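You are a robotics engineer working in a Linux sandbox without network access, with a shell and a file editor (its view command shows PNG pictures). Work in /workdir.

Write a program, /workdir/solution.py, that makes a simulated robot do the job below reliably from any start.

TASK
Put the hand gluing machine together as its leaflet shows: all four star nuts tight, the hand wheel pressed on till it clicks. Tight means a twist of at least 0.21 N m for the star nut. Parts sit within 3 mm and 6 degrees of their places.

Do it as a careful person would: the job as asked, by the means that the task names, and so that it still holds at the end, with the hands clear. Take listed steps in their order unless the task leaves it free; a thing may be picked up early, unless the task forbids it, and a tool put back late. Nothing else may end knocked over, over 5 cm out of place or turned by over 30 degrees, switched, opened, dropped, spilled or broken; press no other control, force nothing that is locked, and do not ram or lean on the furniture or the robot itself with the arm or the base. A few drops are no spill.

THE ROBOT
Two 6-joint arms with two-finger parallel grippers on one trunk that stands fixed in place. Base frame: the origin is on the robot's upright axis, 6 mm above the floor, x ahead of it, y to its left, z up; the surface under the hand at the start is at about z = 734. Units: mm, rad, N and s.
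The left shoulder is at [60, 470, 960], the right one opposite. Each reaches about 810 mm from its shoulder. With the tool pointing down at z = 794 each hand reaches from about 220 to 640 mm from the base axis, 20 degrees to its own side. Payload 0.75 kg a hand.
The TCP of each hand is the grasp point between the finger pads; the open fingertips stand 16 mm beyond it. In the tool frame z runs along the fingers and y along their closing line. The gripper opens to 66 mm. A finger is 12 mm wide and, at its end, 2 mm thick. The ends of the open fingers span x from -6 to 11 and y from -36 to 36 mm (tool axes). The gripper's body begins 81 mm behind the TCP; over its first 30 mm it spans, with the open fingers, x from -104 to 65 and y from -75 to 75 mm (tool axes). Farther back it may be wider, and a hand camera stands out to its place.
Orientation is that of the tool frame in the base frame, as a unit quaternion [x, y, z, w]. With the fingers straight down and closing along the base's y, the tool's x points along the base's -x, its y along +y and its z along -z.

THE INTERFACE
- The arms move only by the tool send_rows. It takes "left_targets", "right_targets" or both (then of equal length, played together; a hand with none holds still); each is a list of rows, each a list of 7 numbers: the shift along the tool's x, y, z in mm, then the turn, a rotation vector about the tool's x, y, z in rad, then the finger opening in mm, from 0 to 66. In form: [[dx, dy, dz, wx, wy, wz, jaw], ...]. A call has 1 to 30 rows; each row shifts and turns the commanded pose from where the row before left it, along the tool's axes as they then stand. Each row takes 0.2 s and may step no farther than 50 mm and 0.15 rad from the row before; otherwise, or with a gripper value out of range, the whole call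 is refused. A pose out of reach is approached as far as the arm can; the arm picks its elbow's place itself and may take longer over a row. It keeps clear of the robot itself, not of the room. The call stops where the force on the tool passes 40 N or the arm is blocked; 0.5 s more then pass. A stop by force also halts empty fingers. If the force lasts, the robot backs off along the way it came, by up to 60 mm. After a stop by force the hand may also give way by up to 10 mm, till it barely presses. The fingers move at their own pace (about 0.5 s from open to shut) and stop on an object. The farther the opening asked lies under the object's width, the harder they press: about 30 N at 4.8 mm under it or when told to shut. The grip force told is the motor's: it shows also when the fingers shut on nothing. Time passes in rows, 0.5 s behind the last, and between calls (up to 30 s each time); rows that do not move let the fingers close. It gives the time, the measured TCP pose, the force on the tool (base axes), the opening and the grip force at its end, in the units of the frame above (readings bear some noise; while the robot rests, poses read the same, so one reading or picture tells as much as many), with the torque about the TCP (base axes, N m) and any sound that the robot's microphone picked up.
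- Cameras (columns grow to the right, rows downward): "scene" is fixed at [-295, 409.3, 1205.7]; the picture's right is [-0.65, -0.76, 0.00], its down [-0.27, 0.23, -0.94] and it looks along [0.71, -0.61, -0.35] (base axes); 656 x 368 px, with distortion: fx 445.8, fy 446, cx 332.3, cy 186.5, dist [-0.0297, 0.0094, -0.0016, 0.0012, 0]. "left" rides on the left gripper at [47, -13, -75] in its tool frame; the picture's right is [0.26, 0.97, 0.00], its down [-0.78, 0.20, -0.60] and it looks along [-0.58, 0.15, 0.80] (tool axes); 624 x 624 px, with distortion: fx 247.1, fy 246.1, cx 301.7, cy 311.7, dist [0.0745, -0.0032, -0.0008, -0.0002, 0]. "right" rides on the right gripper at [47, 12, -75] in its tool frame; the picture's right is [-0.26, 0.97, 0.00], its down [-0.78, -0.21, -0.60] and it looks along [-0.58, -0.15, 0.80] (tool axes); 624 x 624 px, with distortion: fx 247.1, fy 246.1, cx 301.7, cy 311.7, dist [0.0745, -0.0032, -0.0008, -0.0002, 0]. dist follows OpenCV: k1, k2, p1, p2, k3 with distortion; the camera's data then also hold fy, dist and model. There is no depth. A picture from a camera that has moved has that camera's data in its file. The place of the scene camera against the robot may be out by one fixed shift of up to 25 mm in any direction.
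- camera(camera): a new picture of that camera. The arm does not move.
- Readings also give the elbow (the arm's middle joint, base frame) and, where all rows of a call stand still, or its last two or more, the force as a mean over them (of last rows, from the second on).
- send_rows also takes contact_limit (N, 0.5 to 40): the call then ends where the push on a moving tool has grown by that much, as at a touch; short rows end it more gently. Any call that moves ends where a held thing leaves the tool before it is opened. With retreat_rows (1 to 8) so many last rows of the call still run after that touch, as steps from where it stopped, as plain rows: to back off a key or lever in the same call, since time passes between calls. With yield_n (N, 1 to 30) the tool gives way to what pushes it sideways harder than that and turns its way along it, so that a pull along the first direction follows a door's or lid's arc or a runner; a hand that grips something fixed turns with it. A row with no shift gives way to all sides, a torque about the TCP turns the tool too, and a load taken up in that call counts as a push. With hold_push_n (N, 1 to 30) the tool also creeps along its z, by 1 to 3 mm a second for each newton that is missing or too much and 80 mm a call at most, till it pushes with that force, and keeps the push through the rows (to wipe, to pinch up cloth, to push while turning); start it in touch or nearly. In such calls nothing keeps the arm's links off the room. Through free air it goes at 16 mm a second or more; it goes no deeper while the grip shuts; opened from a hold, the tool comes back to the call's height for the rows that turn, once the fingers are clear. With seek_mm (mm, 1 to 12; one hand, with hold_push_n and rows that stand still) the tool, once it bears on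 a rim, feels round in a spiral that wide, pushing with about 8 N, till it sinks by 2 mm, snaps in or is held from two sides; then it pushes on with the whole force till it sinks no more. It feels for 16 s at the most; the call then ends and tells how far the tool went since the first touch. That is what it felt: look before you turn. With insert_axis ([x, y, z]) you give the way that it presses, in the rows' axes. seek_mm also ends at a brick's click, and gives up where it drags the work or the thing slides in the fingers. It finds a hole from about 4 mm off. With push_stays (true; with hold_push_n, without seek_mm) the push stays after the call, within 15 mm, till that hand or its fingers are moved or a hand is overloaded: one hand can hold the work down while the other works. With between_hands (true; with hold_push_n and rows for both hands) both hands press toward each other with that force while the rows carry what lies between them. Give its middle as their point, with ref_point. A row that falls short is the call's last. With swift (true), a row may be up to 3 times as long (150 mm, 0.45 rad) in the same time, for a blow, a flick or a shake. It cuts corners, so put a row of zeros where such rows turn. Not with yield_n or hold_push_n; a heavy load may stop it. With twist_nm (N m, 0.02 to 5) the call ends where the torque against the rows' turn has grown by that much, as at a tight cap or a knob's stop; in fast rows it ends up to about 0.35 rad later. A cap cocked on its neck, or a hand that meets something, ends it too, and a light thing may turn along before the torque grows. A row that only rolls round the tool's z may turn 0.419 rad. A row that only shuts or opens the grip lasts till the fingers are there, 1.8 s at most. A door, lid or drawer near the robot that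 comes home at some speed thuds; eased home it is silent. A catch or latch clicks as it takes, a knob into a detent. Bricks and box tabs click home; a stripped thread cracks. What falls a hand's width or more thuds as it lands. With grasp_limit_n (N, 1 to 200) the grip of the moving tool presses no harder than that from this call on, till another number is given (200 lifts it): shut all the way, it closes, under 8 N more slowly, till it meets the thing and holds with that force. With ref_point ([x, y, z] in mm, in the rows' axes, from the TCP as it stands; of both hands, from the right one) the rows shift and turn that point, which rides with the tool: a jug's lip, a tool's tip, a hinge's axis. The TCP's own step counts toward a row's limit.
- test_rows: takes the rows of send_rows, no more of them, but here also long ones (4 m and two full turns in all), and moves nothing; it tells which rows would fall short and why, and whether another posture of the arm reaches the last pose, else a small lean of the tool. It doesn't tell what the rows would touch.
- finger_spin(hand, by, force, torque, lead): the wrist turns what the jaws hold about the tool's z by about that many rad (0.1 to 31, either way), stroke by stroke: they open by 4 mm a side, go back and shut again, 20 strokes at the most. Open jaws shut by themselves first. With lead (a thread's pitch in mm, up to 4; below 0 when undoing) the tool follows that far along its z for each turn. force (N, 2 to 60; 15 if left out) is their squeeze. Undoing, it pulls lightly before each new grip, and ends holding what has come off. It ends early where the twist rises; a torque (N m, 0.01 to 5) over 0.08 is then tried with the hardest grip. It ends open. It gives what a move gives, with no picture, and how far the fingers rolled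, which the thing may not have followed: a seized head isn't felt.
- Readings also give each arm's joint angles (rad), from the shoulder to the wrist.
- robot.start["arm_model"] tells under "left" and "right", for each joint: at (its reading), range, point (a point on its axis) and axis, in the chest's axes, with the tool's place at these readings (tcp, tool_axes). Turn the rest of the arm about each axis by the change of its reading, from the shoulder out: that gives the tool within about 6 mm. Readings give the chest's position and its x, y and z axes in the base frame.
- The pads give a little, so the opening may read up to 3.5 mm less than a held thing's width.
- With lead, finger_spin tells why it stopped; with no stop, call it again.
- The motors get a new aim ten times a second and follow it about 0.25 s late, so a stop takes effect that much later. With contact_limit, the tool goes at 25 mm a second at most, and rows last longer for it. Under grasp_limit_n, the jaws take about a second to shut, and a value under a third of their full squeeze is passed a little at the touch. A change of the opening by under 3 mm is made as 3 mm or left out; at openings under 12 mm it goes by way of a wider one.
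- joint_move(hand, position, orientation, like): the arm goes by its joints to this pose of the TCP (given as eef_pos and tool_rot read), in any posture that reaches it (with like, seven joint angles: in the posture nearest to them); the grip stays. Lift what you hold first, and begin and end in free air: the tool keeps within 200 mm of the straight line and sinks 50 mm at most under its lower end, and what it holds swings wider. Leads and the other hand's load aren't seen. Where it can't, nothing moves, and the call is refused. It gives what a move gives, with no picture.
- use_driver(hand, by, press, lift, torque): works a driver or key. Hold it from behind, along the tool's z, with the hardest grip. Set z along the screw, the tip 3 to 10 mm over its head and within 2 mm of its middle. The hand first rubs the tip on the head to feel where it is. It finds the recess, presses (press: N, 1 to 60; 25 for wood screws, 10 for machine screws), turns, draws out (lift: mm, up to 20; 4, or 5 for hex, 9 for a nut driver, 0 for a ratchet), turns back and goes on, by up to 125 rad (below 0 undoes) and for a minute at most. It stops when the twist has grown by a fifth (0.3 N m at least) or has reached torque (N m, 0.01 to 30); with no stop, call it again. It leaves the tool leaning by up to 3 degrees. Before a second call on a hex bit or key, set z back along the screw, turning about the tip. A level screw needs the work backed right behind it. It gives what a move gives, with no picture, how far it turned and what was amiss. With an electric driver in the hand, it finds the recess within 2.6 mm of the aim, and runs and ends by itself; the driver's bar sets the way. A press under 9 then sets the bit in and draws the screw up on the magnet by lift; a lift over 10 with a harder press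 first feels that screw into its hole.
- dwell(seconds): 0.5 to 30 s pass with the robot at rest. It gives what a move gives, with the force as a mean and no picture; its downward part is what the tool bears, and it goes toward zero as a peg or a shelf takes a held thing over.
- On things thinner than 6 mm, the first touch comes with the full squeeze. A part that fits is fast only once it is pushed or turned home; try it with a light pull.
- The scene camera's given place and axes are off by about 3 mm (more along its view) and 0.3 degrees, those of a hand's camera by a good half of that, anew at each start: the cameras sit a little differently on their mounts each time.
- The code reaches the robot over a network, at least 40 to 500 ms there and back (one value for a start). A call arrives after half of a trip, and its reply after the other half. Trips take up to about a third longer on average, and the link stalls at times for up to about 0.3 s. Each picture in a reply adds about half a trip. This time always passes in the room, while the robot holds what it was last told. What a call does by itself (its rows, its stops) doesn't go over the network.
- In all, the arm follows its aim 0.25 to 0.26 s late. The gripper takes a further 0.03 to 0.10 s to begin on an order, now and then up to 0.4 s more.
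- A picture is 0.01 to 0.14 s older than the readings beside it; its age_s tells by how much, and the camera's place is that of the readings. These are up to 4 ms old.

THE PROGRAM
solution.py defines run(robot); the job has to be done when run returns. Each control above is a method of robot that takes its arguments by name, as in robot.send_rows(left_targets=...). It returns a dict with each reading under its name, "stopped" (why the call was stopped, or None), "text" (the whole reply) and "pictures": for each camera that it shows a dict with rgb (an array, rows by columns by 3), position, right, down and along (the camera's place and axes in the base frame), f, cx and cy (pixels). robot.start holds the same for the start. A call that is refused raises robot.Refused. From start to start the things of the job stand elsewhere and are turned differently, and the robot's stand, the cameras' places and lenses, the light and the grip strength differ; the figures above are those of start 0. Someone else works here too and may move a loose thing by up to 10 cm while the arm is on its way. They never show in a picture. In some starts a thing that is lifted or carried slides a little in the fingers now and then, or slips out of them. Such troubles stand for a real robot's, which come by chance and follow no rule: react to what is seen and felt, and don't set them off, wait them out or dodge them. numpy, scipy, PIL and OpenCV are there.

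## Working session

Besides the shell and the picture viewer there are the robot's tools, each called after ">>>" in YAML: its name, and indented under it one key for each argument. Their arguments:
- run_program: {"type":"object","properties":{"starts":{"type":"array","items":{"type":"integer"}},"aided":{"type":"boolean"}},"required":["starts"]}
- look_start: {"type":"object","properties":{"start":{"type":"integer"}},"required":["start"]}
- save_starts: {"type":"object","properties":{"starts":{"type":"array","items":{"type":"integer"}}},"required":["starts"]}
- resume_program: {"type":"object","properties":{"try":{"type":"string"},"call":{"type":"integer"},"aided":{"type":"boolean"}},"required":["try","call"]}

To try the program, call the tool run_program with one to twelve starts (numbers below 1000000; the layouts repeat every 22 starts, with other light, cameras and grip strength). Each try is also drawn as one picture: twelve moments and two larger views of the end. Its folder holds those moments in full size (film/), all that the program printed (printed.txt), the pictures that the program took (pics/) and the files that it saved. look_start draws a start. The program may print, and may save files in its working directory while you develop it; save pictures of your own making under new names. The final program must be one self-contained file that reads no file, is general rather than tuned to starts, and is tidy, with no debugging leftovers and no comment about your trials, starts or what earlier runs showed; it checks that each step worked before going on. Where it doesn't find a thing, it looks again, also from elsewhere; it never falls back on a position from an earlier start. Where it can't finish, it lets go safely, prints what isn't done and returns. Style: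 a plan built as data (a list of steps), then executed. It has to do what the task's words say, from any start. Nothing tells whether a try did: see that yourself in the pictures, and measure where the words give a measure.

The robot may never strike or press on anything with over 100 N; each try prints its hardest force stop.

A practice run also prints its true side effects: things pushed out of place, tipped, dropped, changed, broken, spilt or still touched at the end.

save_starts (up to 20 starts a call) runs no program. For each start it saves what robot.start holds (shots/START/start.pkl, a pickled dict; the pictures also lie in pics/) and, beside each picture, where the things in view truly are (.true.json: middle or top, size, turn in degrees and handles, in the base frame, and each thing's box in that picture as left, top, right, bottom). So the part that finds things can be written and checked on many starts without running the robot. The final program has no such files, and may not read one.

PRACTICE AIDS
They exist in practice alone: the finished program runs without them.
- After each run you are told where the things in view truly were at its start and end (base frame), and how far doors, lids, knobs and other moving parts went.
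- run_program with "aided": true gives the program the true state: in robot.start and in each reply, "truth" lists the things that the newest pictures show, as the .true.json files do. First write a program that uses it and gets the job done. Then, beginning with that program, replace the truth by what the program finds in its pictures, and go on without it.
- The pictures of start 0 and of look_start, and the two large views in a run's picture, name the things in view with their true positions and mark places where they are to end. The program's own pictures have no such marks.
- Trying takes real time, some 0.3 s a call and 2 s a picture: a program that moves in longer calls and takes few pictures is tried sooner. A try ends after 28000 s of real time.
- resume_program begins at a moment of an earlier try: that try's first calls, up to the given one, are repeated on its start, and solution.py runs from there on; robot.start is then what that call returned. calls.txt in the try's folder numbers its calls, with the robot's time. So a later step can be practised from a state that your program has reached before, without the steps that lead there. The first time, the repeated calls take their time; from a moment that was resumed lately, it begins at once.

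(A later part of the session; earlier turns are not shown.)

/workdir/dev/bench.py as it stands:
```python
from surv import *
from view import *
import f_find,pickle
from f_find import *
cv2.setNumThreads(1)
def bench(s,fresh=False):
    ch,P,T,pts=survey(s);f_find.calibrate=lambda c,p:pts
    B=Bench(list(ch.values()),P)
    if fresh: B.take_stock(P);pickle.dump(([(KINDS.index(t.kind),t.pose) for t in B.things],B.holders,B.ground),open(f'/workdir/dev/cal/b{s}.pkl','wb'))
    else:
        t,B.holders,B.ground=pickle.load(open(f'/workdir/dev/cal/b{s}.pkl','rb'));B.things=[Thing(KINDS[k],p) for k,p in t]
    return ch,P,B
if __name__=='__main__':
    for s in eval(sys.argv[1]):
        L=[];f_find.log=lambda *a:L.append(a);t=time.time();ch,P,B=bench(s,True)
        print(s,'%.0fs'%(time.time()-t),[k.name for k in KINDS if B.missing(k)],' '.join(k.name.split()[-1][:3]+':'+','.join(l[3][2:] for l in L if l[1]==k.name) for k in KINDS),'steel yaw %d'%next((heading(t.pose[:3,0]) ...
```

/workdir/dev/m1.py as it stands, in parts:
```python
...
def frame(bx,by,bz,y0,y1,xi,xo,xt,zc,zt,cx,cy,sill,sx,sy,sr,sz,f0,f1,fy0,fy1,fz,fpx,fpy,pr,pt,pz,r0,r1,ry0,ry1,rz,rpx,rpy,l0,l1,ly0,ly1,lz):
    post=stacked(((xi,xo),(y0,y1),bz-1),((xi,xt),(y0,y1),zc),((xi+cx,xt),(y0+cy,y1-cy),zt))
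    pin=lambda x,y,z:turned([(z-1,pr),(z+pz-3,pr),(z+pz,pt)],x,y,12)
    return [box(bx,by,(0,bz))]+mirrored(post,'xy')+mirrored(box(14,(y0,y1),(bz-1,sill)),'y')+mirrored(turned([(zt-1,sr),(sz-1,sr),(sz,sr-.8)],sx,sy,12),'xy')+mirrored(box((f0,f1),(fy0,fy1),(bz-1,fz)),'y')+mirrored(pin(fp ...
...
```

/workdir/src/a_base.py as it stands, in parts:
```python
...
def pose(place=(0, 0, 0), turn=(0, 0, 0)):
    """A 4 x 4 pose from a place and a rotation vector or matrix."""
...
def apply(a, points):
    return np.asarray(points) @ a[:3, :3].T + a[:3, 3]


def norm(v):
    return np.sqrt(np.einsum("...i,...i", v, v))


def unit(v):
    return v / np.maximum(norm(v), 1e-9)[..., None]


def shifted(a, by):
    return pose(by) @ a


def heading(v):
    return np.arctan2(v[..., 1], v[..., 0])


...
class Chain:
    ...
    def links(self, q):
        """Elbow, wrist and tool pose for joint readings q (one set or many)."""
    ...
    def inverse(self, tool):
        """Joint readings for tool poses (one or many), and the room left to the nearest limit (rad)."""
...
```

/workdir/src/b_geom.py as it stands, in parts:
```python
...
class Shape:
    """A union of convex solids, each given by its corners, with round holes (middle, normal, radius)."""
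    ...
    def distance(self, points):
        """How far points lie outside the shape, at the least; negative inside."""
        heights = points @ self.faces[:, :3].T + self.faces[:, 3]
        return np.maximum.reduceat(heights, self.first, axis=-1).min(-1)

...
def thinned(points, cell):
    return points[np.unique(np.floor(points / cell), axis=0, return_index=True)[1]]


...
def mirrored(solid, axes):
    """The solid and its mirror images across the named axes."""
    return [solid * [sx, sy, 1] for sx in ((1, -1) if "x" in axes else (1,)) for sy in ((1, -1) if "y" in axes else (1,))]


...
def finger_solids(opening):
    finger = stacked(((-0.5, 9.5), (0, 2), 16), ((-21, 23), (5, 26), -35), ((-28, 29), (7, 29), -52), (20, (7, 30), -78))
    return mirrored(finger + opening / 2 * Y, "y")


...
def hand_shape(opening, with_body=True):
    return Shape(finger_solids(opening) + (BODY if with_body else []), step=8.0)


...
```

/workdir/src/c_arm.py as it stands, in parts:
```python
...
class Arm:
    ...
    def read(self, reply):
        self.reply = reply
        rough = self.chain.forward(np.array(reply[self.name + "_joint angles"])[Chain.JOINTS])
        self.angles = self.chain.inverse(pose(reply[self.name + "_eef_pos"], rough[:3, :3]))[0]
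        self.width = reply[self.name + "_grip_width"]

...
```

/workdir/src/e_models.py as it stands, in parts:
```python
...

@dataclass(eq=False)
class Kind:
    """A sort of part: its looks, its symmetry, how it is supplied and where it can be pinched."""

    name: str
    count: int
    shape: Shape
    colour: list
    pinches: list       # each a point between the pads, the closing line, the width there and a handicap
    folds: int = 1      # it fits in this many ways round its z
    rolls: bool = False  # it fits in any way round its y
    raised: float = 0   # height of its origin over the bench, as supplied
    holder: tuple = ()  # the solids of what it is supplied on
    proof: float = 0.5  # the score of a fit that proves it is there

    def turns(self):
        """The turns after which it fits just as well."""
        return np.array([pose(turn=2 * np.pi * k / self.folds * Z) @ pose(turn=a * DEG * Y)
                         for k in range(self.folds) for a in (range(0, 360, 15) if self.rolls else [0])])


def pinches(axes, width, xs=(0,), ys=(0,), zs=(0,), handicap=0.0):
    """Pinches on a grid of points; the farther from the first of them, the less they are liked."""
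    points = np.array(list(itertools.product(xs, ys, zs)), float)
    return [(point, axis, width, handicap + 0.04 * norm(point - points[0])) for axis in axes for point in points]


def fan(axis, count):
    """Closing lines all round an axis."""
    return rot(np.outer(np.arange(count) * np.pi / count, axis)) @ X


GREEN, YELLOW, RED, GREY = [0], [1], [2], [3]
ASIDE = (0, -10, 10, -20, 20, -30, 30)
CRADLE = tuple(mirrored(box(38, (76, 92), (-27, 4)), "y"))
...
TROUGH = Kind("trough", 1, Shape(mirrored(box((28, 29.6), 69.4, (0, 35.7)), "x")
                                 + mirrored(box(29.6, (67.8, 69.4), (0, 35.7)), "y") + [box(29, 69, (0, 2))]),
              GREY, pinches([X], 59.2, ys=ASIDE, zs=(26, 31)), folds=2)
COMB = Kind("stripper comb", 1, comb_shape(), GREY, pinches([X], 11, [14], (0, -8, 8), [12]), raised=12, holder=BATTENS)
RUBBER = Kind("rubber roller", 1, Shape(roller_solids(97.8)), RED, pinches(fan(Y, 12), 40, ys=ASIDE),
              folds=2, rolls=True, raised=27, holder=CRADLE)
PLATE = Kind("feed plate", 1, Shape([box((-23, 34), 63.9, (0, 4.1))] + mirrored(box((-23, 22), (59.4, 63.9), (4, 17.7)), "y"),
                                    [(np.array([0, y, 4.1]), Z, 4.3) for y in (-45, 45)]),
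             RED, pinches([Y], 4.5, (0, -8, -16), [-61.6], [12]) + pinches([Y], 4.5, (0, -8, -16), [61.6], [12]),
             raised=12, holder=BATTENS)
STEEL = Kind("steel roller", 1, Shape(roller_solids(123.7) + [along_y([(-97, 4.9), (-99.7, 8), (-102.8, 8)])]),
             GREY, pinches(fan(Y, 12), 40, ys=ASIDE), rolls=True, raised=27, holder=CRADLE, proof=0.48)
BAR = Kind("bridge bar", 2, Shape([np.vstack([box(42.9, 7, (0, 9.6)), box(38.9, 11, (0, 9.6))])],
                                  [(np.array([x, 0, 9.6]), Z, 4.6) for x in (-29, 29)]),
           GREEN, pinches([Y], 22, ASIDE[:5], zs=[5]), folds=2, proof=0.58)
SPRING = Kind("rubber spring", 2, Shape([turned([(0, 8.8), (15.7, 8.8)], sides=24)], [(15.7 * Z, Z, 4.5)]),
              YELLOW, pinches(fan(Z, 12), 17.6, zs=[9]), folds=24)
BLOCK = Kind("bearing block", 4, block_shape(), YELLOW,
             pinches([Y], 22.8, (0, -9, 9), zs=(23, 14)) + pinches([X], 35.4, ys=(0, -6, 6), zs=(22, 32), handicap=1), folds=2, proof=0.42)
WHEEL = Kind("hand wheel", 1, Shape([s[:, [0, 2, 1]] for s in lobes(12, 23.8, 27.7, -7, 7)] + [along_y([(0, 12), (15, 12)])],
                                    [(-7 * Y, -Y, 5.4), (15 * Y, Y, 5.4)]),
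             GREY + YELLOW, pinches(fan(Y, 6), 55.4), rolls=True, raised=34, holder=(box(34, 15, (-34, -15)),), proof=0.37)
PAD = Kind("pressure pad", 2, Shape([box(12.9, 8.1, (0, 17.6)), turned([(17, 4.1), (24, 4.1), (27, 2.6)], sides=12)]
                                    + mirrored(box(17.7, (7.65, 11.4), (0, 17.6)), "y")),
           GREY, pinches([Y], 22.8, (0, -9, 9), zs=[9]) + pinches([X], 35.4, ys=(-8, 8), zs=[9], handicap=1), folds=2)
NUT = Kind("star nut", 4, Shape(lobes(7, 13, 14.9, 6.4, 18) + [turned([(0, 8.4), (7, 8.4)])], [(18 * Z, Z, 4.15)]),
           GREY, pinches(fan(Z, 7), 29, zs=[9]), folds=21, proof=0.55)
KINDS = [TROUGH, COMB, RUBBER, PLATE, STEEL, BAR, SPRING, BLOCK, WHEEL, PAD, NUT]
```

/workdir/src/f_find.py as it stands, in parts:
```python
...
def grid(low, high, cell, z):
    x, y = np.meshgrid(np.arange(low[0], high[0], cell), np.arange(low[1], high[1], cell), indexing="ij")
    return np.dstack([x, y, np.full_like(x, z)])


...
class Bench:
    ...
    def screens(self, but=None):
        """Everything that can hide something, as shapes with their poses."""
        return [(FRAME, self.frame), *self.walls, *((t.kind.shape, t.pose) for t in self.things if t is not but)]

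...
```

```bash
cd /workdir && python - <<'EOF'
b=open('src/e_models.py').read()
b=b[:b.index("def fan(")]+b[b.index("GREEN, YELLOW"):]
import re
b=re.sub(r"fan\(\w, \d+\)","[X]",b)
b=b.replace("    rolls: bool = False  # it fits in any way round its y","    rolls: int = 1      # and in this many round its y")
b=b.replace('''pose(turn=a * DEG * Y)
                         for k in range(self.folds) for a in (range(0, 360, 15) if self.rolls else [0])])''','''pose(turn=2 * np.pi * n / self.rolls * Y)
                         for k in range(self.folds) for n in range(self.rolls)])''').replace("    def turns(self)","    @functools.cached_property\n    def turns(self)")
b=b.replace("rolls=True, raised=34","rolls=12, raised=34").replace("rolls=True","rolls=24").replace("folds=21","folds=7")
b+='''

@dataclass
class Step:
    """One part to be fitted.  Places are in the axes of the machine's frame."""

    where: str
    kind: Kind
    seat: tuple
    entry: float        # how far from its seat the part first meets what guides it
    start: float        # how far from its seat the straight way in begins
    slide: float = 0    # how far it may slide home by itself, where the hand cannot follow
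    aside: float = 0    # its shift along x while it passes the rollers
    way: tuple = (0, 0, 1)
    action: str = "lower"


SIDES = (("left", 84), ("right", -84))
PLAN = [
    *[Step(f"low in the {side} slot", BLOCK, (0, y, 26), 116, 152, slide=60) for side, y in SIDES],
    Step("between its locators", TROUGH, (0, 0, 12), 7, 110, slide=4),
    Step("in the lower blocks", STEEL, (0, 0, 59), 13, 125, slide=6),
    *[Step(f"high in the {side} slot", BLOCK, (0, y, 67), 75, 111, slide=20) for side, y in SIDES],
    Step("in the upper blocks", RUBBER, (0, 0, 100), 13, 84, slide=6),
    *[Step(f"in the {side} slot", PAD, (0, y, 108), 34, 70, slide=14) for side, y in SIDES],
    *[Step(f"on the {side} pad", SPRING, (0, y, 126), 9, 52, slide=3) for side, y in SIDES],
    *[Step(f"on the {side} studs", BAR, (0, y, 142), 24.5, 40, slide=6) for side, y in SIDES],
    *[Step(f"tight on the {end} {side} stud", NUT, (x, y, 152), 14.5, 34, action="screw")
      for side, y in SIDES for end, x in (("rear", 29), ("front", -29))],
    Step("on the rear pins", COMB, (54, 0, 72), 12, 65, slide=4, aside=5),
    Step("on the front pins", PLATE, (-54, 0, 72), 12, 65, slide=4, aside=-5),
    Step("clicked onto the shaft", WHEEL, (0, -117.8, 59), 21, 34, way=(0, -1, 0), action="press"),
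]
'''
open('src/e_models.py','w').write(b)
EOF
cat > src/g_plan.py <<'EOF'
from f_find import *
# ---------------------------------------------------------------- room for the hand

def surface(solids, step):
    """Points along the edges and over the faces of solids."""
    shape = Shape(solids, step=step / 2)
    shares = np.array([(i, j, 24 - i - j) for i in range(25) for j in range(25 - i)]) / 24
    faces = np.vstack([shares @ solid[corners] for solid in solids for corners in ConvexHull(solid).simplices])
    points = np.vstack([shape.corners, shape.edges[:, 0], thinned(faces, step)])
    return points[shape.distance(points) > -1]


FINGER_POINTS = surface(finger_solids(0)[:1], 10)
BODY_POINTS = surface(BODY, 14)


def hand_points(opening):
    return np.vstack([*mirrored(FINGER_POINTS + opening / 2 * Y, "y"), BODY_POINTS])


class Terrain:
    """The heights of all that stands on the bench, swollen by each of several margins."""

    MARGINS = (1, 2, 3, 5, 8, 13, 20)
    CORNER, SIZE, UNIT = np.array([0, -900]), np.array([1000, 1700]), 1.25

    def __init__(self, bench, but=None):
        self.table = bench.table
        heights = np.zeros(self.SIZE, np.uint8)
        for shape, place in bench.screens(but) + bench.holders:
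            planes = shape.faces @ inv(place)
            for solid, faces in zip(shape.solids, np.split(planes, shape.first[1:])):
                self.draw(heights, apply(place, solid), faces)
        self.maps = []
        for growth in np.diff((0, *self.MARGINS)):
            disc = norm(grid((-growth, -growth), (growth + 1, growth + 1), 1, 0)) < growth + 0.3
            heights = cv2.dilate(heights, disc.astype(np.uint8))
            heights = cv2.add(heights, (heights > 0) * np.uint8(round(growth / self.UNIT)))
            self.maps.append(heights)

    def draw(self, heights, corners, faces):
        low, high = (np.clip(edge[:2] - self.CORNER, 0, self.SIZE).astype(int) for edge in (corners.min(0), corners.max(0) + 1))
        under = faces[:, 2] < -0.01
        cells = grid(low + self.CORNER, high + self.CORNER, 1.0, self.table)
        tops = -(cells @ faces[:, :3].T + faces[:, 3]) / np.where(under, faces[:, 2], np.maximum(faces[:, 2], 1e-3))
        top = tops[..., ~under].min(-1)
        top = np.clip(top / self.UNIT + 0.5, 0, 255) * (top >= tops[..., under].max(-1))
        patch = heights[low[0]:high[0], low[1]:high[1]]
        np.maximum(patch, top.astype(np.uint8), out=patch)

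    def clearance(self, poses, points):
        """For each pose of a body of points, the widest margin that it keeps; 0 where it keeps none."""
        result = np.zeros(len(poses))
        points = np.vstack([points.T, np.ones(len(points))]).astype(np.float32)
        poses = shifted(poses, -np.r_[self.CORNER - 0.5, self.table])[:, :3].astype(np.float32)
        for first in range(0, len(poses), 100):
            x, y, z = (poses[first:first + 100] @ points).transpose(1, 0, 2)
            cell = np.clip(x, 0, self.SIZE[0] - 1).astype(np.int32) * int(self.SIZE[1]) + np.clip(y, 0, self.SIZE[1] - 1).astype(np.int32)
            which = np.broadcast_to(np.arange(len(z))[:, None], z.shape)
            kept, z = result[first:first + 100], np.maximum(z / self.UNIT, 0)
            kept[:] = self.MARGINS[-1]
            for heights, narrower in zip(self.maps[::-1], (0, *self.MARGINS)[-2::-1]):
                hit = z < heights.take(cell)
                z, cell, which = z[hit], cell[hit], which[hit]
                kept[which] = narrower
        return result

    def arm_clearance(self, chain, q, points):
        """The same for postures of an arm, with its forearm and the points that ride on its tool."""
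        elbow, wrist, tools = chain.links(q)
        forearms = np.tile(np.eye(4), (len(q), 1, 1))
        forearms[:, :3, 0], forearms[:, :3, 1], forearms[:, :3, 3] = elbow - wrist, unit(np.cross(Z, elbow - wrist)), wrist
        underside = grid((0, -36), (1, 37), 0.05, -45)[:, ::240].reshape(-1, 3)
        return self.clearance(tools, points) * (self.clearance(forearms, underside) >= 8)


# ---------------------------------------------------------------- choosing grasps

@dataclass
class Grasps:
    tools: np.ndarray   # the tool's poses in the part's axes
    widths: np.ndarray
    handicaps: np.ndarray


@functools.cache
def grasps_of(kind):
    """All the ways of pinching a part in which the hand touches it nowhere else."""
    found = []
    for (point, line, width, handicap), side in itertools.product(kind.pinches, (1, -1)):
        hand = hand_shape(width + 2)
        for angle, depth in itertools.product(range(0, 360, 10), (8.5, 11, 13)):
            ahead = rot(angle * DEG * line) @ -Z
            tool = pose(point, np.column_stack([np.cross(side * line, ahead), side * line, ahead]))
            tool = tool @ pose((0 if kind is NUT else -3.5, 0, -depth))
            if hand.distance(apply(inv(tool), kind.shape.cloud)).min() > 0 and kind.shape.distance(apply(tool, hand.corners)).min() > 0.5:
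                found.append((tool, width, handicap + 0.12 * (depth - 8.5)))
    return Grasps(*map(np.array, zip(*found)))


def ease(chain, tools, table):
    """Postures for tool poses, and a cost for how awkward each is; infinite where it is out of reach."""
    q, room = chain.inverse(tools)
    elbow, wrist, _ = chain.links(q)
    corners = hand_shape(40).corners
    corners = corners[corners[:, 2] > -150]
    world = corners @ tools[:, :3, :3].transpose(0, 2, 1) + tools[:, None, :3, 3]
    grounded = (world[..., 2] - table < np.clip(-0.4 * corners[:, 2], 1.4, 32)).any(1)
    forearm, spokes = unit(elbow - wrist)[:, None], world - wrist[:, None]
    folded = (norm(spokes - np.maximum((spokes * forearm).sum(-1), 0)[..., None] * forearm) < 48).any(1)
    cost = 3 * (1 + tools[:, 2, 2]) + 4 * np.maximum(0.25 - room, 0)
    return q, np.where((room < 0) | grounded | folded, np.inf, cost)


def holds(chain, terrain, kind, places, ways, spare, among=None):
    """For each of the part's places and each grasp: the least cost of holding it so, and the turn that gives it.

    The hand must also reach the place shifted by each of `ways`, with its fingers `spare` wider than the part.
    With `spare` of None, only the reach is judged.
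    """
    grasps = grasps_of(kind)
    among = np.arange(len(grasps.widths)) if among is None else among
    turned_places = np.asarray(places)[:, None] @ kind.turns
    costs = np.full((len(places), len(kind.turns), len(among)), np.inf)
    p, t, g = np.nonzero(turned_places[..., 2, :3] @ grasps.tools[among, :3, 2].T < -0.3)
    if len(p):
        tools, widths = turned_places[p, t] @ grasps.tools[among[g]], grasps.widths[among[g]]
        _, first, same = np.unique((tools[:, :3].reshape(-1, 12) @ np.sqrt(np.arange(101, 113)) + widths).round(4), True, True)
        tools, widths = tools[first], widths[first]
        q, cost = ease(chain, tools, terrain.table)
        for way in ways:
            cost += np.where(chain.inverse(shifted(tools, way))[1] < 0, np.inf, 0)
        for width in np.unique(widths) if spare else ():
            chosen = np.isfinite(cost) & (widths == width)
            if chosen.any():
                room = terrain.arm_clearance(chain, q[chosen], hand_points(min(width + spare, OPEN)))
                cost[chosen] += np.where(room > 0, 12 / (room + 1e-9) ** 1.5, np.inf)
        costs[p, t, g] = cost[same]
    return costs.min(1), costs.argmin(1)
EOF
cd dev; cat > t12.py <<'EOF'
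from bench import *
from g_plan import *
t=time.time();print([len(grasps_of(k).widths) for k in KINDS],time.time()-t,len(FINGER_POINTS),len(BODY_POINTS))
for s in eval(sys.argv[1]):
    ch,P,B=bench(s);t0=time.time();out=[]
    for st in PLAN:
        k=st.kind;T=Terrain(B);G=grasps_of(k);seat=B.frame@pose(st.seat);way=B.frame[:3,:3]@st.way
        sc={h:np.min([holds(c,T,k,[shifted(seat,d*way)],[(st.start-d)*way],8)[0][0]+(1.5*d/st.slide if d else 0) for d in np.unique(np.linspace(0,st.slide,5 if st.slide>30 else 2))],0)+G.handicaps for h,c in ch.items()}
        best=[]
        for th in B.things:
            if th.kind is k and not th.fitted:
                T=Terrain(B,th)
                for h,c in ch.items():
                    pc=holds(c,T,k,[th.pose],[50*Z],11)[0][0];best.append(((pc+sc[h]).min(),(pc+G.handicaps).min(),h,th))
        if not best:out.append('--');continue
        d=min(best,key=lambda b:b[0]);f=min(best,key=lambda b:b[1]);m=min(v.min() for v in sc.values())
        th=d[3] if d[0]<f[1]+m+4 else f[3];th.pose=seat;th.fitted=True
        out.append('%s %.0f%s/%.0f+%.0f'%(k.name.split()[-1][:3],d[0],d[2][0],f[1],m))
    print(s,'%.0fs'%(time.time()-t0),' '.join(out).replace('inf','X'),flush=True)
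EOF
export OMP_NUM_THREADS=1; python t12.py '[0,1]' > /tmp/1.txt & python t12.py '[2,3]' >/tmp/2.txt; wait; cat /tmp/1.txt /tmp/2.txt
```

```text
[2604, 184, 1121, 544, 990, 1080, 216, 2592, 216, 1080, 216] 2.6257271766662598 332 963
0 4s blo 2r/0+2 blo 4r/2+2 tro 15r/1+14 rol 5r/2+2 blo 5r/3+2 blo Xl/3+2 rol 0r/0+0 pad 3r/0+3 pad 6r/3+3 spr 2r/0+2 spr Xl/0+2 bar Xl/1+1 bar Xl/X+1 nut 2r/0+1 nut 2r/0+1 nut 2r/0+1 nut 2r/1+1 com 2r/1+1 pla 4r/1+2 whe 2r/1+1
1 3s blo 4l/0+3 blo Xl/0+2 tro Xl/0+X rol 7r/2+3 blo 4l/1+3 blo Xl/2+2 rol 1r/0+1 pad 4l/0+4 pad Xl/1+3 spr 4r/0+3 spr Xl/X+2 bar Xl/1+2 bar Xl/1+1 nut 2l/0+2 nut 2r/0+1 nut 2r/0+1 nut 2r/0+1 com Xl/1+X pla 4l/1+2 whe 2r/1+1
[2604, 184, 1121, 544, 990, 1080, 216, 2592, 216, 1080, 216] 2.617243528366089 332 963
2 4s blo 3r/0+2 blo 4r/1+2 tro 15r/0+14 rol 5r/2+2 blo 3r/1+2 blo Xl/2+2 rol 0r/0+0 pad 4r/0+3 pad 4r/0+3 spr 2r/0+2 spr 2r/1+2 bar Xl/X+1 bar Xl/X+1 nut 1r/0+1 nut 2r/0+1 nut 2r/1+1 nut 3r/1+1 com 2r/1+1 pla 3r/1+2 whe 2r/1+1
3 4s blo 5l/0+2 blo 16r/2+2 tro 15r/0+14 rol 4r/2+2 blo 5l/2+2 blo Xl/2+2 rol 0r/0+0 pad Xl/1+3 pad Xl/X+3 spr 7l/1+2 spr Xl/2+2 bar Xl/1+1 bar Xl/2+1 nut 1r/0+1 nut 2r/0+1 nut 3r/0+1 nut 14r/13+1 com 2r/1+1 pla 4l/1+2 whe 2r/1+1
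```

```bash
cd /workdir && python - <<'EOF'
b=open('src/e_models.py').read()
b=b.replace("pinches([Y], 22, ASIDE[:5], zs=[5])","pinches([Y], 22, ASIDE, zs=(6.5, 8))")
b=b.replace("pinches([X], 59.2, ys=ASIDE, zs=(26, 31))","pinches([X], 59.2, ys=(0, -5, 5, -10, 10, -15, 15, -20, 20, -25, 25), zs=[31])")
open('src/e_models.py','w').write(b)
EOF
cd dev;export OMP_NUM_THREADS=1; python t12.py 'range(11)' > /tmp/1.txt & python t12.py 'range(11,22)' >/tmp/2.txt; wait; cat /tmp/1.txt /tmp/2.txt | sed -E 's/ (blo|pad|spr|bar|nut|rol) ([^ ]*) \1/ \1 \2/g'
```

```text
[2112, 184, 1121, 544, 990, 3024, 216, 2592, 216, 1080, 216] 2.713850259780884 332 963
0 4s blo 2r/0+2 4r/2+2 tro 7r/1+7 rol 5r/2+2 blo 5r/3+2 Xl/3+2 rol 0r/0+0 pad 3r/0+3 6r/3+3 spr 2r/0+2 Xl/0+2 bar Xl/1+1 Xl/2+1 nut 2r/0+1 2r/0+1 nut 2r/0+1 2r/1+1 com 2r/1+1 pla 4r/1+2 whe 2r/1+1
1 3s blo 4l/0+3 Xl/0+2 tro Xl/0+X rol 7r/2+3 blo 4l/1+3 Xl/2+2 rol 1r/0+1 pad 4l/0+4 Xl/1+3 spr 4r/0+3 Xl/X+2 bar 3l/1+2 Xl/1+1 nut 2l/0+2 2r/0+1 nut 2r/0+1 2r/0+1 com Xl/1+X pla 4l/1+2 whe 2r/1+1
2 4s blo 3r/0+2 4r/1+2 tro 6r/0+6 rol 5r/2+2 blo 3r/1+2 Xl/2+2 rol 0r/0+0 pad 4r/0+3 4r/0+3 spr 2r/0+2 2r/1+2 bar 3r/2+1 Xl/X+1 nut 1r/0+1 2r/0+1 nut 2r/1+1 3r/1+1 com 2r/1+1 pla 3r/1+2 whe 2r/1+1
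3 4s blo 5l/0+2 16r/2+2 tro 7r/0+7 rol 4r/2+2 blo 5l/2+2 Xl/2+2 rol 0r/0+0 pad Xl/1+3 Xl/X+3 spr 7l/1+2 Xl/2+2 bar 6l/1+1 Xl/1+1 nut 1r/0+1 2r/0+1 nut 3r/0+1 14r/13+1 com 2r/1+1 pla 4l/1+2 whe 2r/1+1
4 4s blo 16r/1+2 16r/2+2 tro 7r/0+7 rol 3r/0+2 blo 5r/3+2 Xl/X+2 rol 0r/0+0 pad 4r/0+3 4r/2+3 spr 4r/2+2 Xl/X+2 bar Xl/1+1 Xl/3+1 nut 1r/0+1 2r/0+1 nut 2r/0+1 Xl/0+1 com 2r/1+1 pla 4r/1+2 whe Xl/1+1
5 4s blo 3r/1+2 5r/2+2 tro 6r/0+6 rol 3r/1+2 blo Xl/2+2 Xl/4+2 rol 0r/0+0 pad 4r/1+3 Xl/3+3 spr 2r/1+2 5r/1+2 bar Xl/1+1 Xl/X+1 nut 2r/0+1 2r/0+1 nut 2r/0+1 2r/1+1 com 2r/1+1 pla 3r/1+2 whe 2r/1+1
6 4s blo Xl/0+2 Xl/2+2 tro 7r/1+7 rol 3r/1+2 blo Xl/2+2 Xl/2+2 rol 0r/0+0 pad 6l/2+3 Xl/X+3 spr 5l/0+2 17r/0+2 bar 4l/0+1 Xl/1+1 nut 2r/0+1 2r/0+1 nut 1r/0+1 2r/0+1 com 3r/1+2 pla 3r/1+2 whe 2r/1+1
7 4s blo 4r/0+2 6r/0+2 tro 7r/0+7 rol 4r/1+2 blo 6r/1+2 Xl/2+2 rol 0r/0+0 pad 4r/0+3 Xl/0+3 spr 5r/0+2 Xl/0+2 bar 4r/0+1 Xl/0+1 nut 1r/0+1 2r/0+1 nut 2r/0+1 Xl/1+1 com 2r/1+1 pla 3r/1+2 whe 2r/1+1
8 4s blo 3r/1+2 3r/1+2 tro 9r/1+7 rol 3r/1+2 blo Xl/3+2 Xl/3+2 rol 0r/0+0 pad 3r/0+3 Xl/X+3 spr 2r/1+2 4r/3+2 bar Xl/0+1 Xl/1+1 nut 2r/0+1 2r/1+1 nut 2r/1+1 3r/1+1 com 2r/1+1 pla 4r/1+2 whe 2r/1+1
9 4s blo 4r/1+2 4r/1+2 tro 8r/1+7 rol 3r/1+2 blo Xl/1+2 Xl/3+2 rol 0r/0+0 pad 3r/0+3 Xl/0+3 spr 2r/0+2 4r/1+2 bar Xl/2+1 Xl/4+1 nut 2r/0+1 2r/0+1 nut 3r/1+1 3r/2+1 com 2r/1+1 pla 4r/1+2 whe 2r/1+1
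10 4s blo 2r/0+2 2r/0+2 tro 7r/0+6 rol 2r/0+2 blo 2r/1+2 Xl/2+2 rol 0r/0+0 pad 4r/1+3 4r/1+3 spr 2r/0+2 2r/0+2 bar 2r/1+1 Xl/1+1 nut 1r/0+1 1r/0+1 nut 1r/0+1 2r/1+1 com 2r/1+1 pla 3r/1+2 whe 2r/1+1
[2112, 184, 1121, 544, 990, 3024, 216, 2592, 216, 1080, 216] 2.6854488849639893 332 963
11 4s blo 3r/1+2 3r/1+2 tro 7r/0+7 rol 3r/0+2 blo 3r/1+2 8r/2+2 rol 0r/0+0 pad 3r/0+3 5r/1+3 spr 3r/1+2 4r/1+2 bar 4r/1+1 Xl/1+1 nut 1r/0+1 2r/0+1 nut 3r/1+1 3r/1+1 com 2r/1+1 pla 4r/1+2 whe 2r/1+1
12 4s blo 5l/0+2 Xl/0+2 tro 9r/1+7 rol 3r/1+2 blo Xl/2+2 Xl/2+2 rol 1r/0+0 pad 4r/0+3 Xl/1+3 spr 2r/0+2 5r/2+2 bar 3l/1+1 Xl/1+1 nut 2r/0+1 1r/0+1 nut 2r/0+1 Xl/1+1 com Xl/1+5 pla 5r/1+2 whe 2r/1+1
13 4s blo 4l/0+2 Xl/0+2 tro 7r/1+7 rol 7r/3+3 blo Xl/1+2 Xl/2+2 rol 1r/0+0 pad 5r/0+4 Xl/X+3 spr 3r/0+3 Xl/0+2 bar 4l/1+1 Xl/X+1 nut 2r/0+2 2r/0+1 nut 2r/0+1 Xl/X+1 com Xl/2+X pla 4l/1+2 whe 2r/1+1
14 4s blo 2r/0+2 3r/1+2 tro 7r/1+6 rol 4r/1+2 blo 2r/1+2 Xl/2+2 rol 0r/0+0 pad 3r/0+3 6r/2+3 spr 2r/1+2 4r/3+2 bar 4r/0+1 Xl/0+1 nut 1r/0+1 2r/0+1 nut 2r/0+1 2r/1+1 com 2r/1+1 pla 3r/1+2 whe Xl/1+1
15 3s blo 5r/2+2 Xl/3+2 tro Xl/1+7 rol 4r/1+2 blo Xl/X+2 Xl/X+2 rol 0r/0+0 pad Xl/3+3 Xl/X+3 spr 2r/0+2 2r/1+2 bar Xl/1+1 Xl/2+1 nut 1r/0+1 1r/0+1 nut 1r/0+1 6r/5+1 com 2r/1+1 pla 3r/1+2 whe 2r/1+1
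16 4s blo 2r/0+2 4r/1+2 tro Xl/X+7 rol 3r/1+2 blo 3r/1+2 Xl/3+2 rol 0r/0+0 pad 3r/0+3 4r/1+3 spr 4r/1+2 Xl/1+2 bar 5r/1+1 Xl/X+1 nut 1r/0+1 1r/0+1 nut 2r/0+1 2r/1+1 com 2r/1+1 pla 3r/1+2 whe 2r/1+1
17 4s blo 2r/0+2 3r/1+2 tro 7r/0+7 rol 2r/0+2 blo 4r/1+2 7r/3+2 rol 0r/0+0 pad 6r/0+3 Xl/1+3 spr 2r/0+2 2r/0+2 bar 2r/1+1 Xl/X+1 nut 2r/0+1 2r/0+1 nut 2r/1+1 3r/1+1 com 2r/1+1 pla 3r/1+2 whe 2r/1+1
18 4s blo 3r/1+2 2r/0+2 tro Xl/1+6 rol 2r/0+2 blo 3r/1+2 3r/1+2 rol 0r/0+0 pad 3r/0+3 Xl/4+3 spr 3r/1+2 5r/3+2 bar 2r/1+1 Xl/X+1 nut 2r/0+1 2r/1+1 -- -- -- pla 3r/1+2 whe Xl/X+2
19 4s blo 3r/1+2 3r/1+2 tro 7r/0+6 rol 5r/2+2 blo Xl/3+2 Xl/5+2 rol 0r/0+0 pad 4r/1+3 Xl/3+3 spr 2r/1+2 2r/1+2 bar Xl/0+1 Xl/1+1 nut 1r/0+1 2r/0+1 nut 2r/0+1 Xl/0+1 com 2r/1+1 pla 4r/1+2 whe Xl/1+1
20 4s blo 3r/0+2 3r/1+2 tro 7r/0+7 rol 3r/1+2 blo 3r/1+2 4r/1+2 rol 0r/0+0 pad 6r/2+3 Xl/X+3 spr 3r/1+2 3r/1+2 bar 2r/1+1 Xl/2+1 nut 1r/0+1 2r/0+1 nut 2r/0+1 2r/1+1 com 2r/1+1 pla 4r/1+2 whe 2r/1+1
21 4s blo 2r/0+2 3r/1+2 tro 7r/0+7 rol 5r/2+2 blo 3r/1+2 5r/3+2 rol 0r/0+0 pad 4r/1+3 5r/2+3 spr 4r/1+2 5r/1+2 bar Xl/4+1 Xl/X+1 nut 1r/0+1 1r/0+1 nut 1r/0+1 2r/1+1 com 3r/2+1 pla 3r/1+2 whe 2r/1+1
```

```bash
cd /workdir && python - <<'EOF'
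b=open('src/e_models.py').read()
b=b.replace('''GREEN, YELLOW, RED''','''def slanted(line, width, top, leans, skews):
    """Pinches whose closing line leans or lies askew, in degrees: good enough for fetching a part nearer."""
    found = []
    for lean, skew in DEG * np.array(list(itertools.product(*({0, *a, *np.negative(a)} for a in (leans, skews))))):
        point = (top - 2 - width / 2 * np.tan(abs(lean))) * Z
        across = (width + 14 * np.sin(abs(skew))) / np.cos(skew) / np.cos(lean)
        found.append((point, rot(skew * Z) @ rot(lean * np.cross(Z, line)) @ line, 2 * round(across / 2 + 0.5),
                      ROUGH + 10 * abs(lean) + 5 * abs(skew)))
    return [pinch for pinch in found if pinch[3] > ROUGH]


ROUGH = 5  # pinches with a greater handicap do not hold a part square
GREEN, YELLOW, RED''')
b=b.replace("pinches([Y], 22, ASIDE, zs=(6.5, 8))","pinches([Y], 22, ASIDE, zs=(6.5, 8)) + slanted(Y, 22, 9.6, [], [15, 30, 45])")
b=b.replace("zs=[31])","zs=[31]) + pinches([X], 1.6, [28.8], ASIDE[:5], [28], handicap=3)")
b=b.replace("pinches([X], 11, [14], (0, -8, 8), [12])","pinches([X], 11, [14], (0, -8, 8), [12]) + pinches([Y], 31.2, [14], zs=[12], handicap=1)")
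b=b.replace("pinches([X], 17.6, zs=[9])","pinches([X], 17.6, zs=(9, 12)) + slanted(X, 17.6, 15.7, [10, 20], [])")
b=b.replace("zs=(22, 32), handicap=1)","zs=(22, 32), handicap=1)\n             + slanted(Y, 22.8, 28, [12, 24], [25]) + slanted(X, 35.4, 41, [12, 24], [])")
b=b.replace("zs=[9]) + pinches([X], 35.4, ys=(-8, 8), zs=[9], handicap=1)","zs=(9, 13)) + pinches([X], 35.4, ys=(-8, 8), zs=[11], handicap=1)\n + slanted(Y, 22.8, 17.6, [10, 20], [25])")
b=b.replace("pinches([X], 29, zs=[9])","pinches([X], 29, zs=(10, 14)) + slanted(X, 29, 18, [8, 16], [])")
b=b.replace("7, 110, slide=4","7, 88, slide=4")
open('src/e_models.py','w').write(b)
EOF
cd dev; sed -i 's/,0)+G.handicaps for h/,0)+np.where(G.handicaps<ROUGH,G.handicaps,np.inf) for h/; s/^        th=d\[3\] if/        if f[1]>12:print("   hard",s,k.name,"%.0f"%f[1],apply(inv(B.frame),f[3].middle),"yaw %d"%(heading((inv(B.frame)@f[3].pose)[:3,0])\/DEG),[int(norm((f[3].middle-c.shoulder)[:2])) for c in ch.values()])\n&/' t12.py
export OMP_NUM_THREADS=1; python t12.py 'range(11)' > /tmp/1.txt & python t12.py 'range(11,22)' >/tmp/2.txt; wait; cat /tmp/1.txt /tmp/2.txt | grep -E 'hard|^\['; cat /tmp/1.txt /tmp/2.txt | grep -v hard | grep -oE '^[0-9]+ [0-9]+s|(tro|com) [^ ]*' | xargs
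```

```text
[2696, 284, 1121, 544, 990, 3422, 897, 4084, 216, 3410, 1292] 3.9822614192962646 332 963
   hard 1 rubber spring inf [93.3 91.   8. ] yaw -7 [680, 748]
   hard 3 pressure pad inf [132.3 157.   13.9] yaw 178 [731, 702]
   hard 4 bearing block inf [138.6 179.5  20.4] yaw 1 [793, 702]
   hard 4 rubber spring inf [ 77.3 134.    8.1] yaw 49 [768, 627]
   hard 6 pressure pad inf [109.3   8.7  13.3] yaw 160 [779, 630]
[2696, 284, 1121, 544, 990, 3422, 897, 4084, 216, 3410, 1292] 3.98919677734375 332 963
   hard 13 pressure pad inf [121.6 -16.   13.6] yaw 36 [789, 683]
   hard 13 bridge bar inf [173.3 135.    4.7] yaw 108 [712, 804]
   hard 13 star nut inf [111.3  84.6   8.6] yaw 88 [705, 724]
   hard 15 bearing block inf [164.6 221.9  20.3] yaw 9 [765, 737]
   hard 15 pressure pad inf [110.5  64.9  13.7] yaw 87 [840, 607]
   hard 16 trough inf [153.9  42.7  15.6] yaw 11 [854, 641]
   hard 18 hand wheel inf [   0.  -129.1   34.1] yaw -2 [912, 206]
   hard 21 bridge bar inf [192.6 176.6   5.5] yaw 84 [848, 701]
0 6s tro 5r/1+5 com 2r/1+1 1 5s tro 9r/0+9 com Xl/1+X 2 6s tro 5r/0+5 com 2r/1+1 3 7s tro 5r/0+5 com 2r/1+1 4 6s tro 5r/0+5 com 2r/1+1 5 6s tro 5r/0+5 com 2r/1+1 6 6s tro 5r/1+5 com 3r/1+2 7 6s tro 5r/0+5 com 2r/1+1 8 5s tro 5r/1+5 com 2r/1+1 9 6s tro 6r/1+5 com 2r/1+1 10 5s tro 5r/0+5 com 2r/1+1 11 6s tro 5r/0+5 com 2r/1+1 12 6s tro 5r/1+5 com 9r/1+5 13 6s tro 5r/1+5 com Xl/2+X 14 7s tro 5r/1+5 com 2r/1+1 15 6s tro 5r/1+5 com 2r/1+1 16 6s tro Xl/X+5 com 2r/1+1 17 6s tro 6r/0+5 com 2r/1+1 18 6s tro 5r/1+5 19 6s tro 5r/0+5 com 2r/1+1 20 6s tro 5r/0+5 com 2r/1+1 21 5s tro 5r/0+5 com 3r/2+1
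```

```bash
cd /workdir/dev; cat > t13.py <<'EOF'
from bench import *
from g_plan import *
for s in eval(sys.argv[1]):
    ch,P,B=bench(s)
    while 1:
        n=len(B.things)
        for th in list(B.things):
            T=Terrain(B,th);k=th.kind;th.c=min((holds(c,T,k,[th.pose],[50*Z],11)[0][0]+grasps_of(k).handicaps).min() for c in ch.values())
            if th.c<14:
                B.things.remove(th)
                if th.c>5:print('  rough',s,k.name,'%.0f'%th.c)
        if n==len(B.things):break
    for th in B.things:
        k=th.kind;print('hard',s,k.name,'%.0f'%th.c,apply(inv(B.frame),th.middle),"yaw %d"%(heading((inv(B.frame)@th.pose)[:3,0])/DEG),[int(norm((th.middle-c.shoulder)[:2])) for c in ch.values()])
        T=Terrain(B,th);A=np.array(list(itertools.product(range(-180,180,10),range(-40,41,5),range(-85,86,5))))
        R=th.pose[:3,:3]@rot(A[:,:1]*DEG*Z)@rot(A[:,1:2]*DEG*X)@rot(A[:,2:]*DEG*Y)@np.diag([-1.,1,-1]);tools=np.tile(np.eye(4),(len(A),1,1));tools[:,:3,:3]=R
        z={BLOCK:28,PAD:14,BAR:9,SPRING:12,NUT:14,TROUGH:30,WHEEL:10}[k];tools[:,:3,3]=apply(th.pose,z*Z)-R@[3.5,0,12]
        for h,c in ch.items():
            q,cost=ease(c,tools,B.table);ok=np.isfinite(cost);ik=c.inverse(tools)[1]>0
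            cl=T.arm_clearance(c,q[ok],hand_points(66 if k in(TROUGH,WHEEL) else 38)) if ok.any() else np.zeros(0);a=A[ok][cl>=2]
            print('    ',h,'ik',ik.sum(),'ease',ok.sum(),'clear',len(a),{int(l):sorted({int((v+90)%180-90) for v in a[abs(a[:,1])==l,0]}) for l in np.unique(abs(a[:,1]))[:4]})
EOF
export OMP_NUM_THREADS=1; python t13.py 'range(11)' > /tmp/1.txt & python t13.py 'range(11,22)' >/tmp/2.txt; wait; cat /tmp/1.txt /tmp/2.txt
```

```text
hard 1 rubber spring inf [93.3 91.   8. ] yaw -7 [680, 748]
     left ik 1483 ease 102 clear 0 {}
     right ik 0 ease 0 clear 0 {}
  rough 2 bridge bar 8
hard 3 pressure pad inf [132.3 157.   13.9] yaw 178 [731, 702]
     left ik 0 ease 0 clear 0 {}
     right ik 774 ease 44 clear 1 {5: [70]}
  rough 4 bearing block 14
hard 4 rubber spring inf [ 77.3 134.    8.1] yaw 49 [768, 627]
     left ik 0 ease 0 clear 0 {}
     right ik 3486 ease 733 clear 0 {}
hard 4 bearing block inf [138.6 179.5  20.4] yaw 1 [793, 702]
     left ik 0 ease 0 clear 0 {}
     right ik 959 ease 518 clear 47 {0: [60, 70], 5: [60, 70], 10: [60, 80], 15: [50, 80]}
  rough 5 bridge bar 8
  rough 5 bearing block 7
hard 6 pressure pad inf [109.3   8.7  13.3] yaw 160 [779, 630]
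     left ik 0 ease 0 clear 0 {}
     right ik 3446 ease 994 clear 10 {5: [80], 10: [30], 15: [20, 70], 20: [10, 20, 40]}
  rough 8 pressure pad 11
hard 13 bridge bar inf [173.3 135.    4.7] yaw 108 [712, 804]
     left ik 109 ease 0 clear 0 {}
     right ik 0 ease 0 clear 0 {}
hard 13 pressure pad inf [121.6 -16.   13.6] yaw 36 [789, 683]
     left ik 0 ease 0 clear 0 {}
     right ik 1318 ease 136 clear 0 {}
hard 13 star nut inf [111.3  84.6   8.6] yaw 88 [705, 724]
     left ik 470 ease 12 clear 0 {}
     right ik 0 ease 0 clear 0 {}
  rough 14 bridge bar 10
  rough 15 bearing block 9
  rough 15 star nut 5
hard 15 bearing block inf [164.6 221.9  20.3] yaw 9 [765, 737]
     left ik 0 ease 0 clear 0 {}
     right ik 0 ease 0 clear 0 {}
hard 15 pressure pad inf [110.5  64.9  13.7] yaw 87 [840, 607]
     left ik 0 ease 0 clear 0 {}
     right ik 4277 ease 1596 clear 58 {0: [-70, -60, -50], 5: [-80, -70, -60, -50], 10: [-90, -80, -70, -60, -50, -30, 80], 15: [-90, -80, -70, -60, -50, -40, -30, 70, 80]}
  rough 16 bridge bar 10
hard 16 trough inf [153.9  42.7  15.6] yaw 11 [854, 641]
     left ik 0 ease 0 clear 0 {}
     right ik 3383 ease 2342 clear 639 {0: [-40, -30, -20, -10, 0, 10, 20, 30, 40, 50, 60], 5: [-50, -40, -30, -20, -10, 0, 10, 20, 30, 40, 50, 60, 70], 10: [-60, -50, -40, -30, -20, -10, 0, 10, 20, 30, 40, 50, 60, 70, 80], 15: [-90, -80, -70, -60, -50, -40, -30, -20, -10, 0, 10, 20, 30, 40, 50, 60, 70, 80]}
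  rough 17 bridge bar 10
  rough 18 bridge bar 11
hard 18 hand wheel inf [   0.  -129.1   34.1] yaw -2 [912, 206]
     left ik 0 ease 0 clear 0 {}
     right ik 16776 ease 9330 clear 514 {0: [-90, -80, -70, -60, -50, -40, -30, 70, 80], 5: [-90, -80, -70, -60, -50, -40, -30, 70, 80], 10: [-90, -80, -70, -60, -50, -40, -30, -20, 60, 70, 80], 15: [-90, -80, -70, -60, -50, -40, -30, -20, 60, 70, 80]}
hard 21 bridge bar inf [192.6 176.6   5.5] yaw 84 [848, 701]
     left ik 0 ease 0 clear 0 {}
     right ik 701 ease 4 clear 0 {}
```

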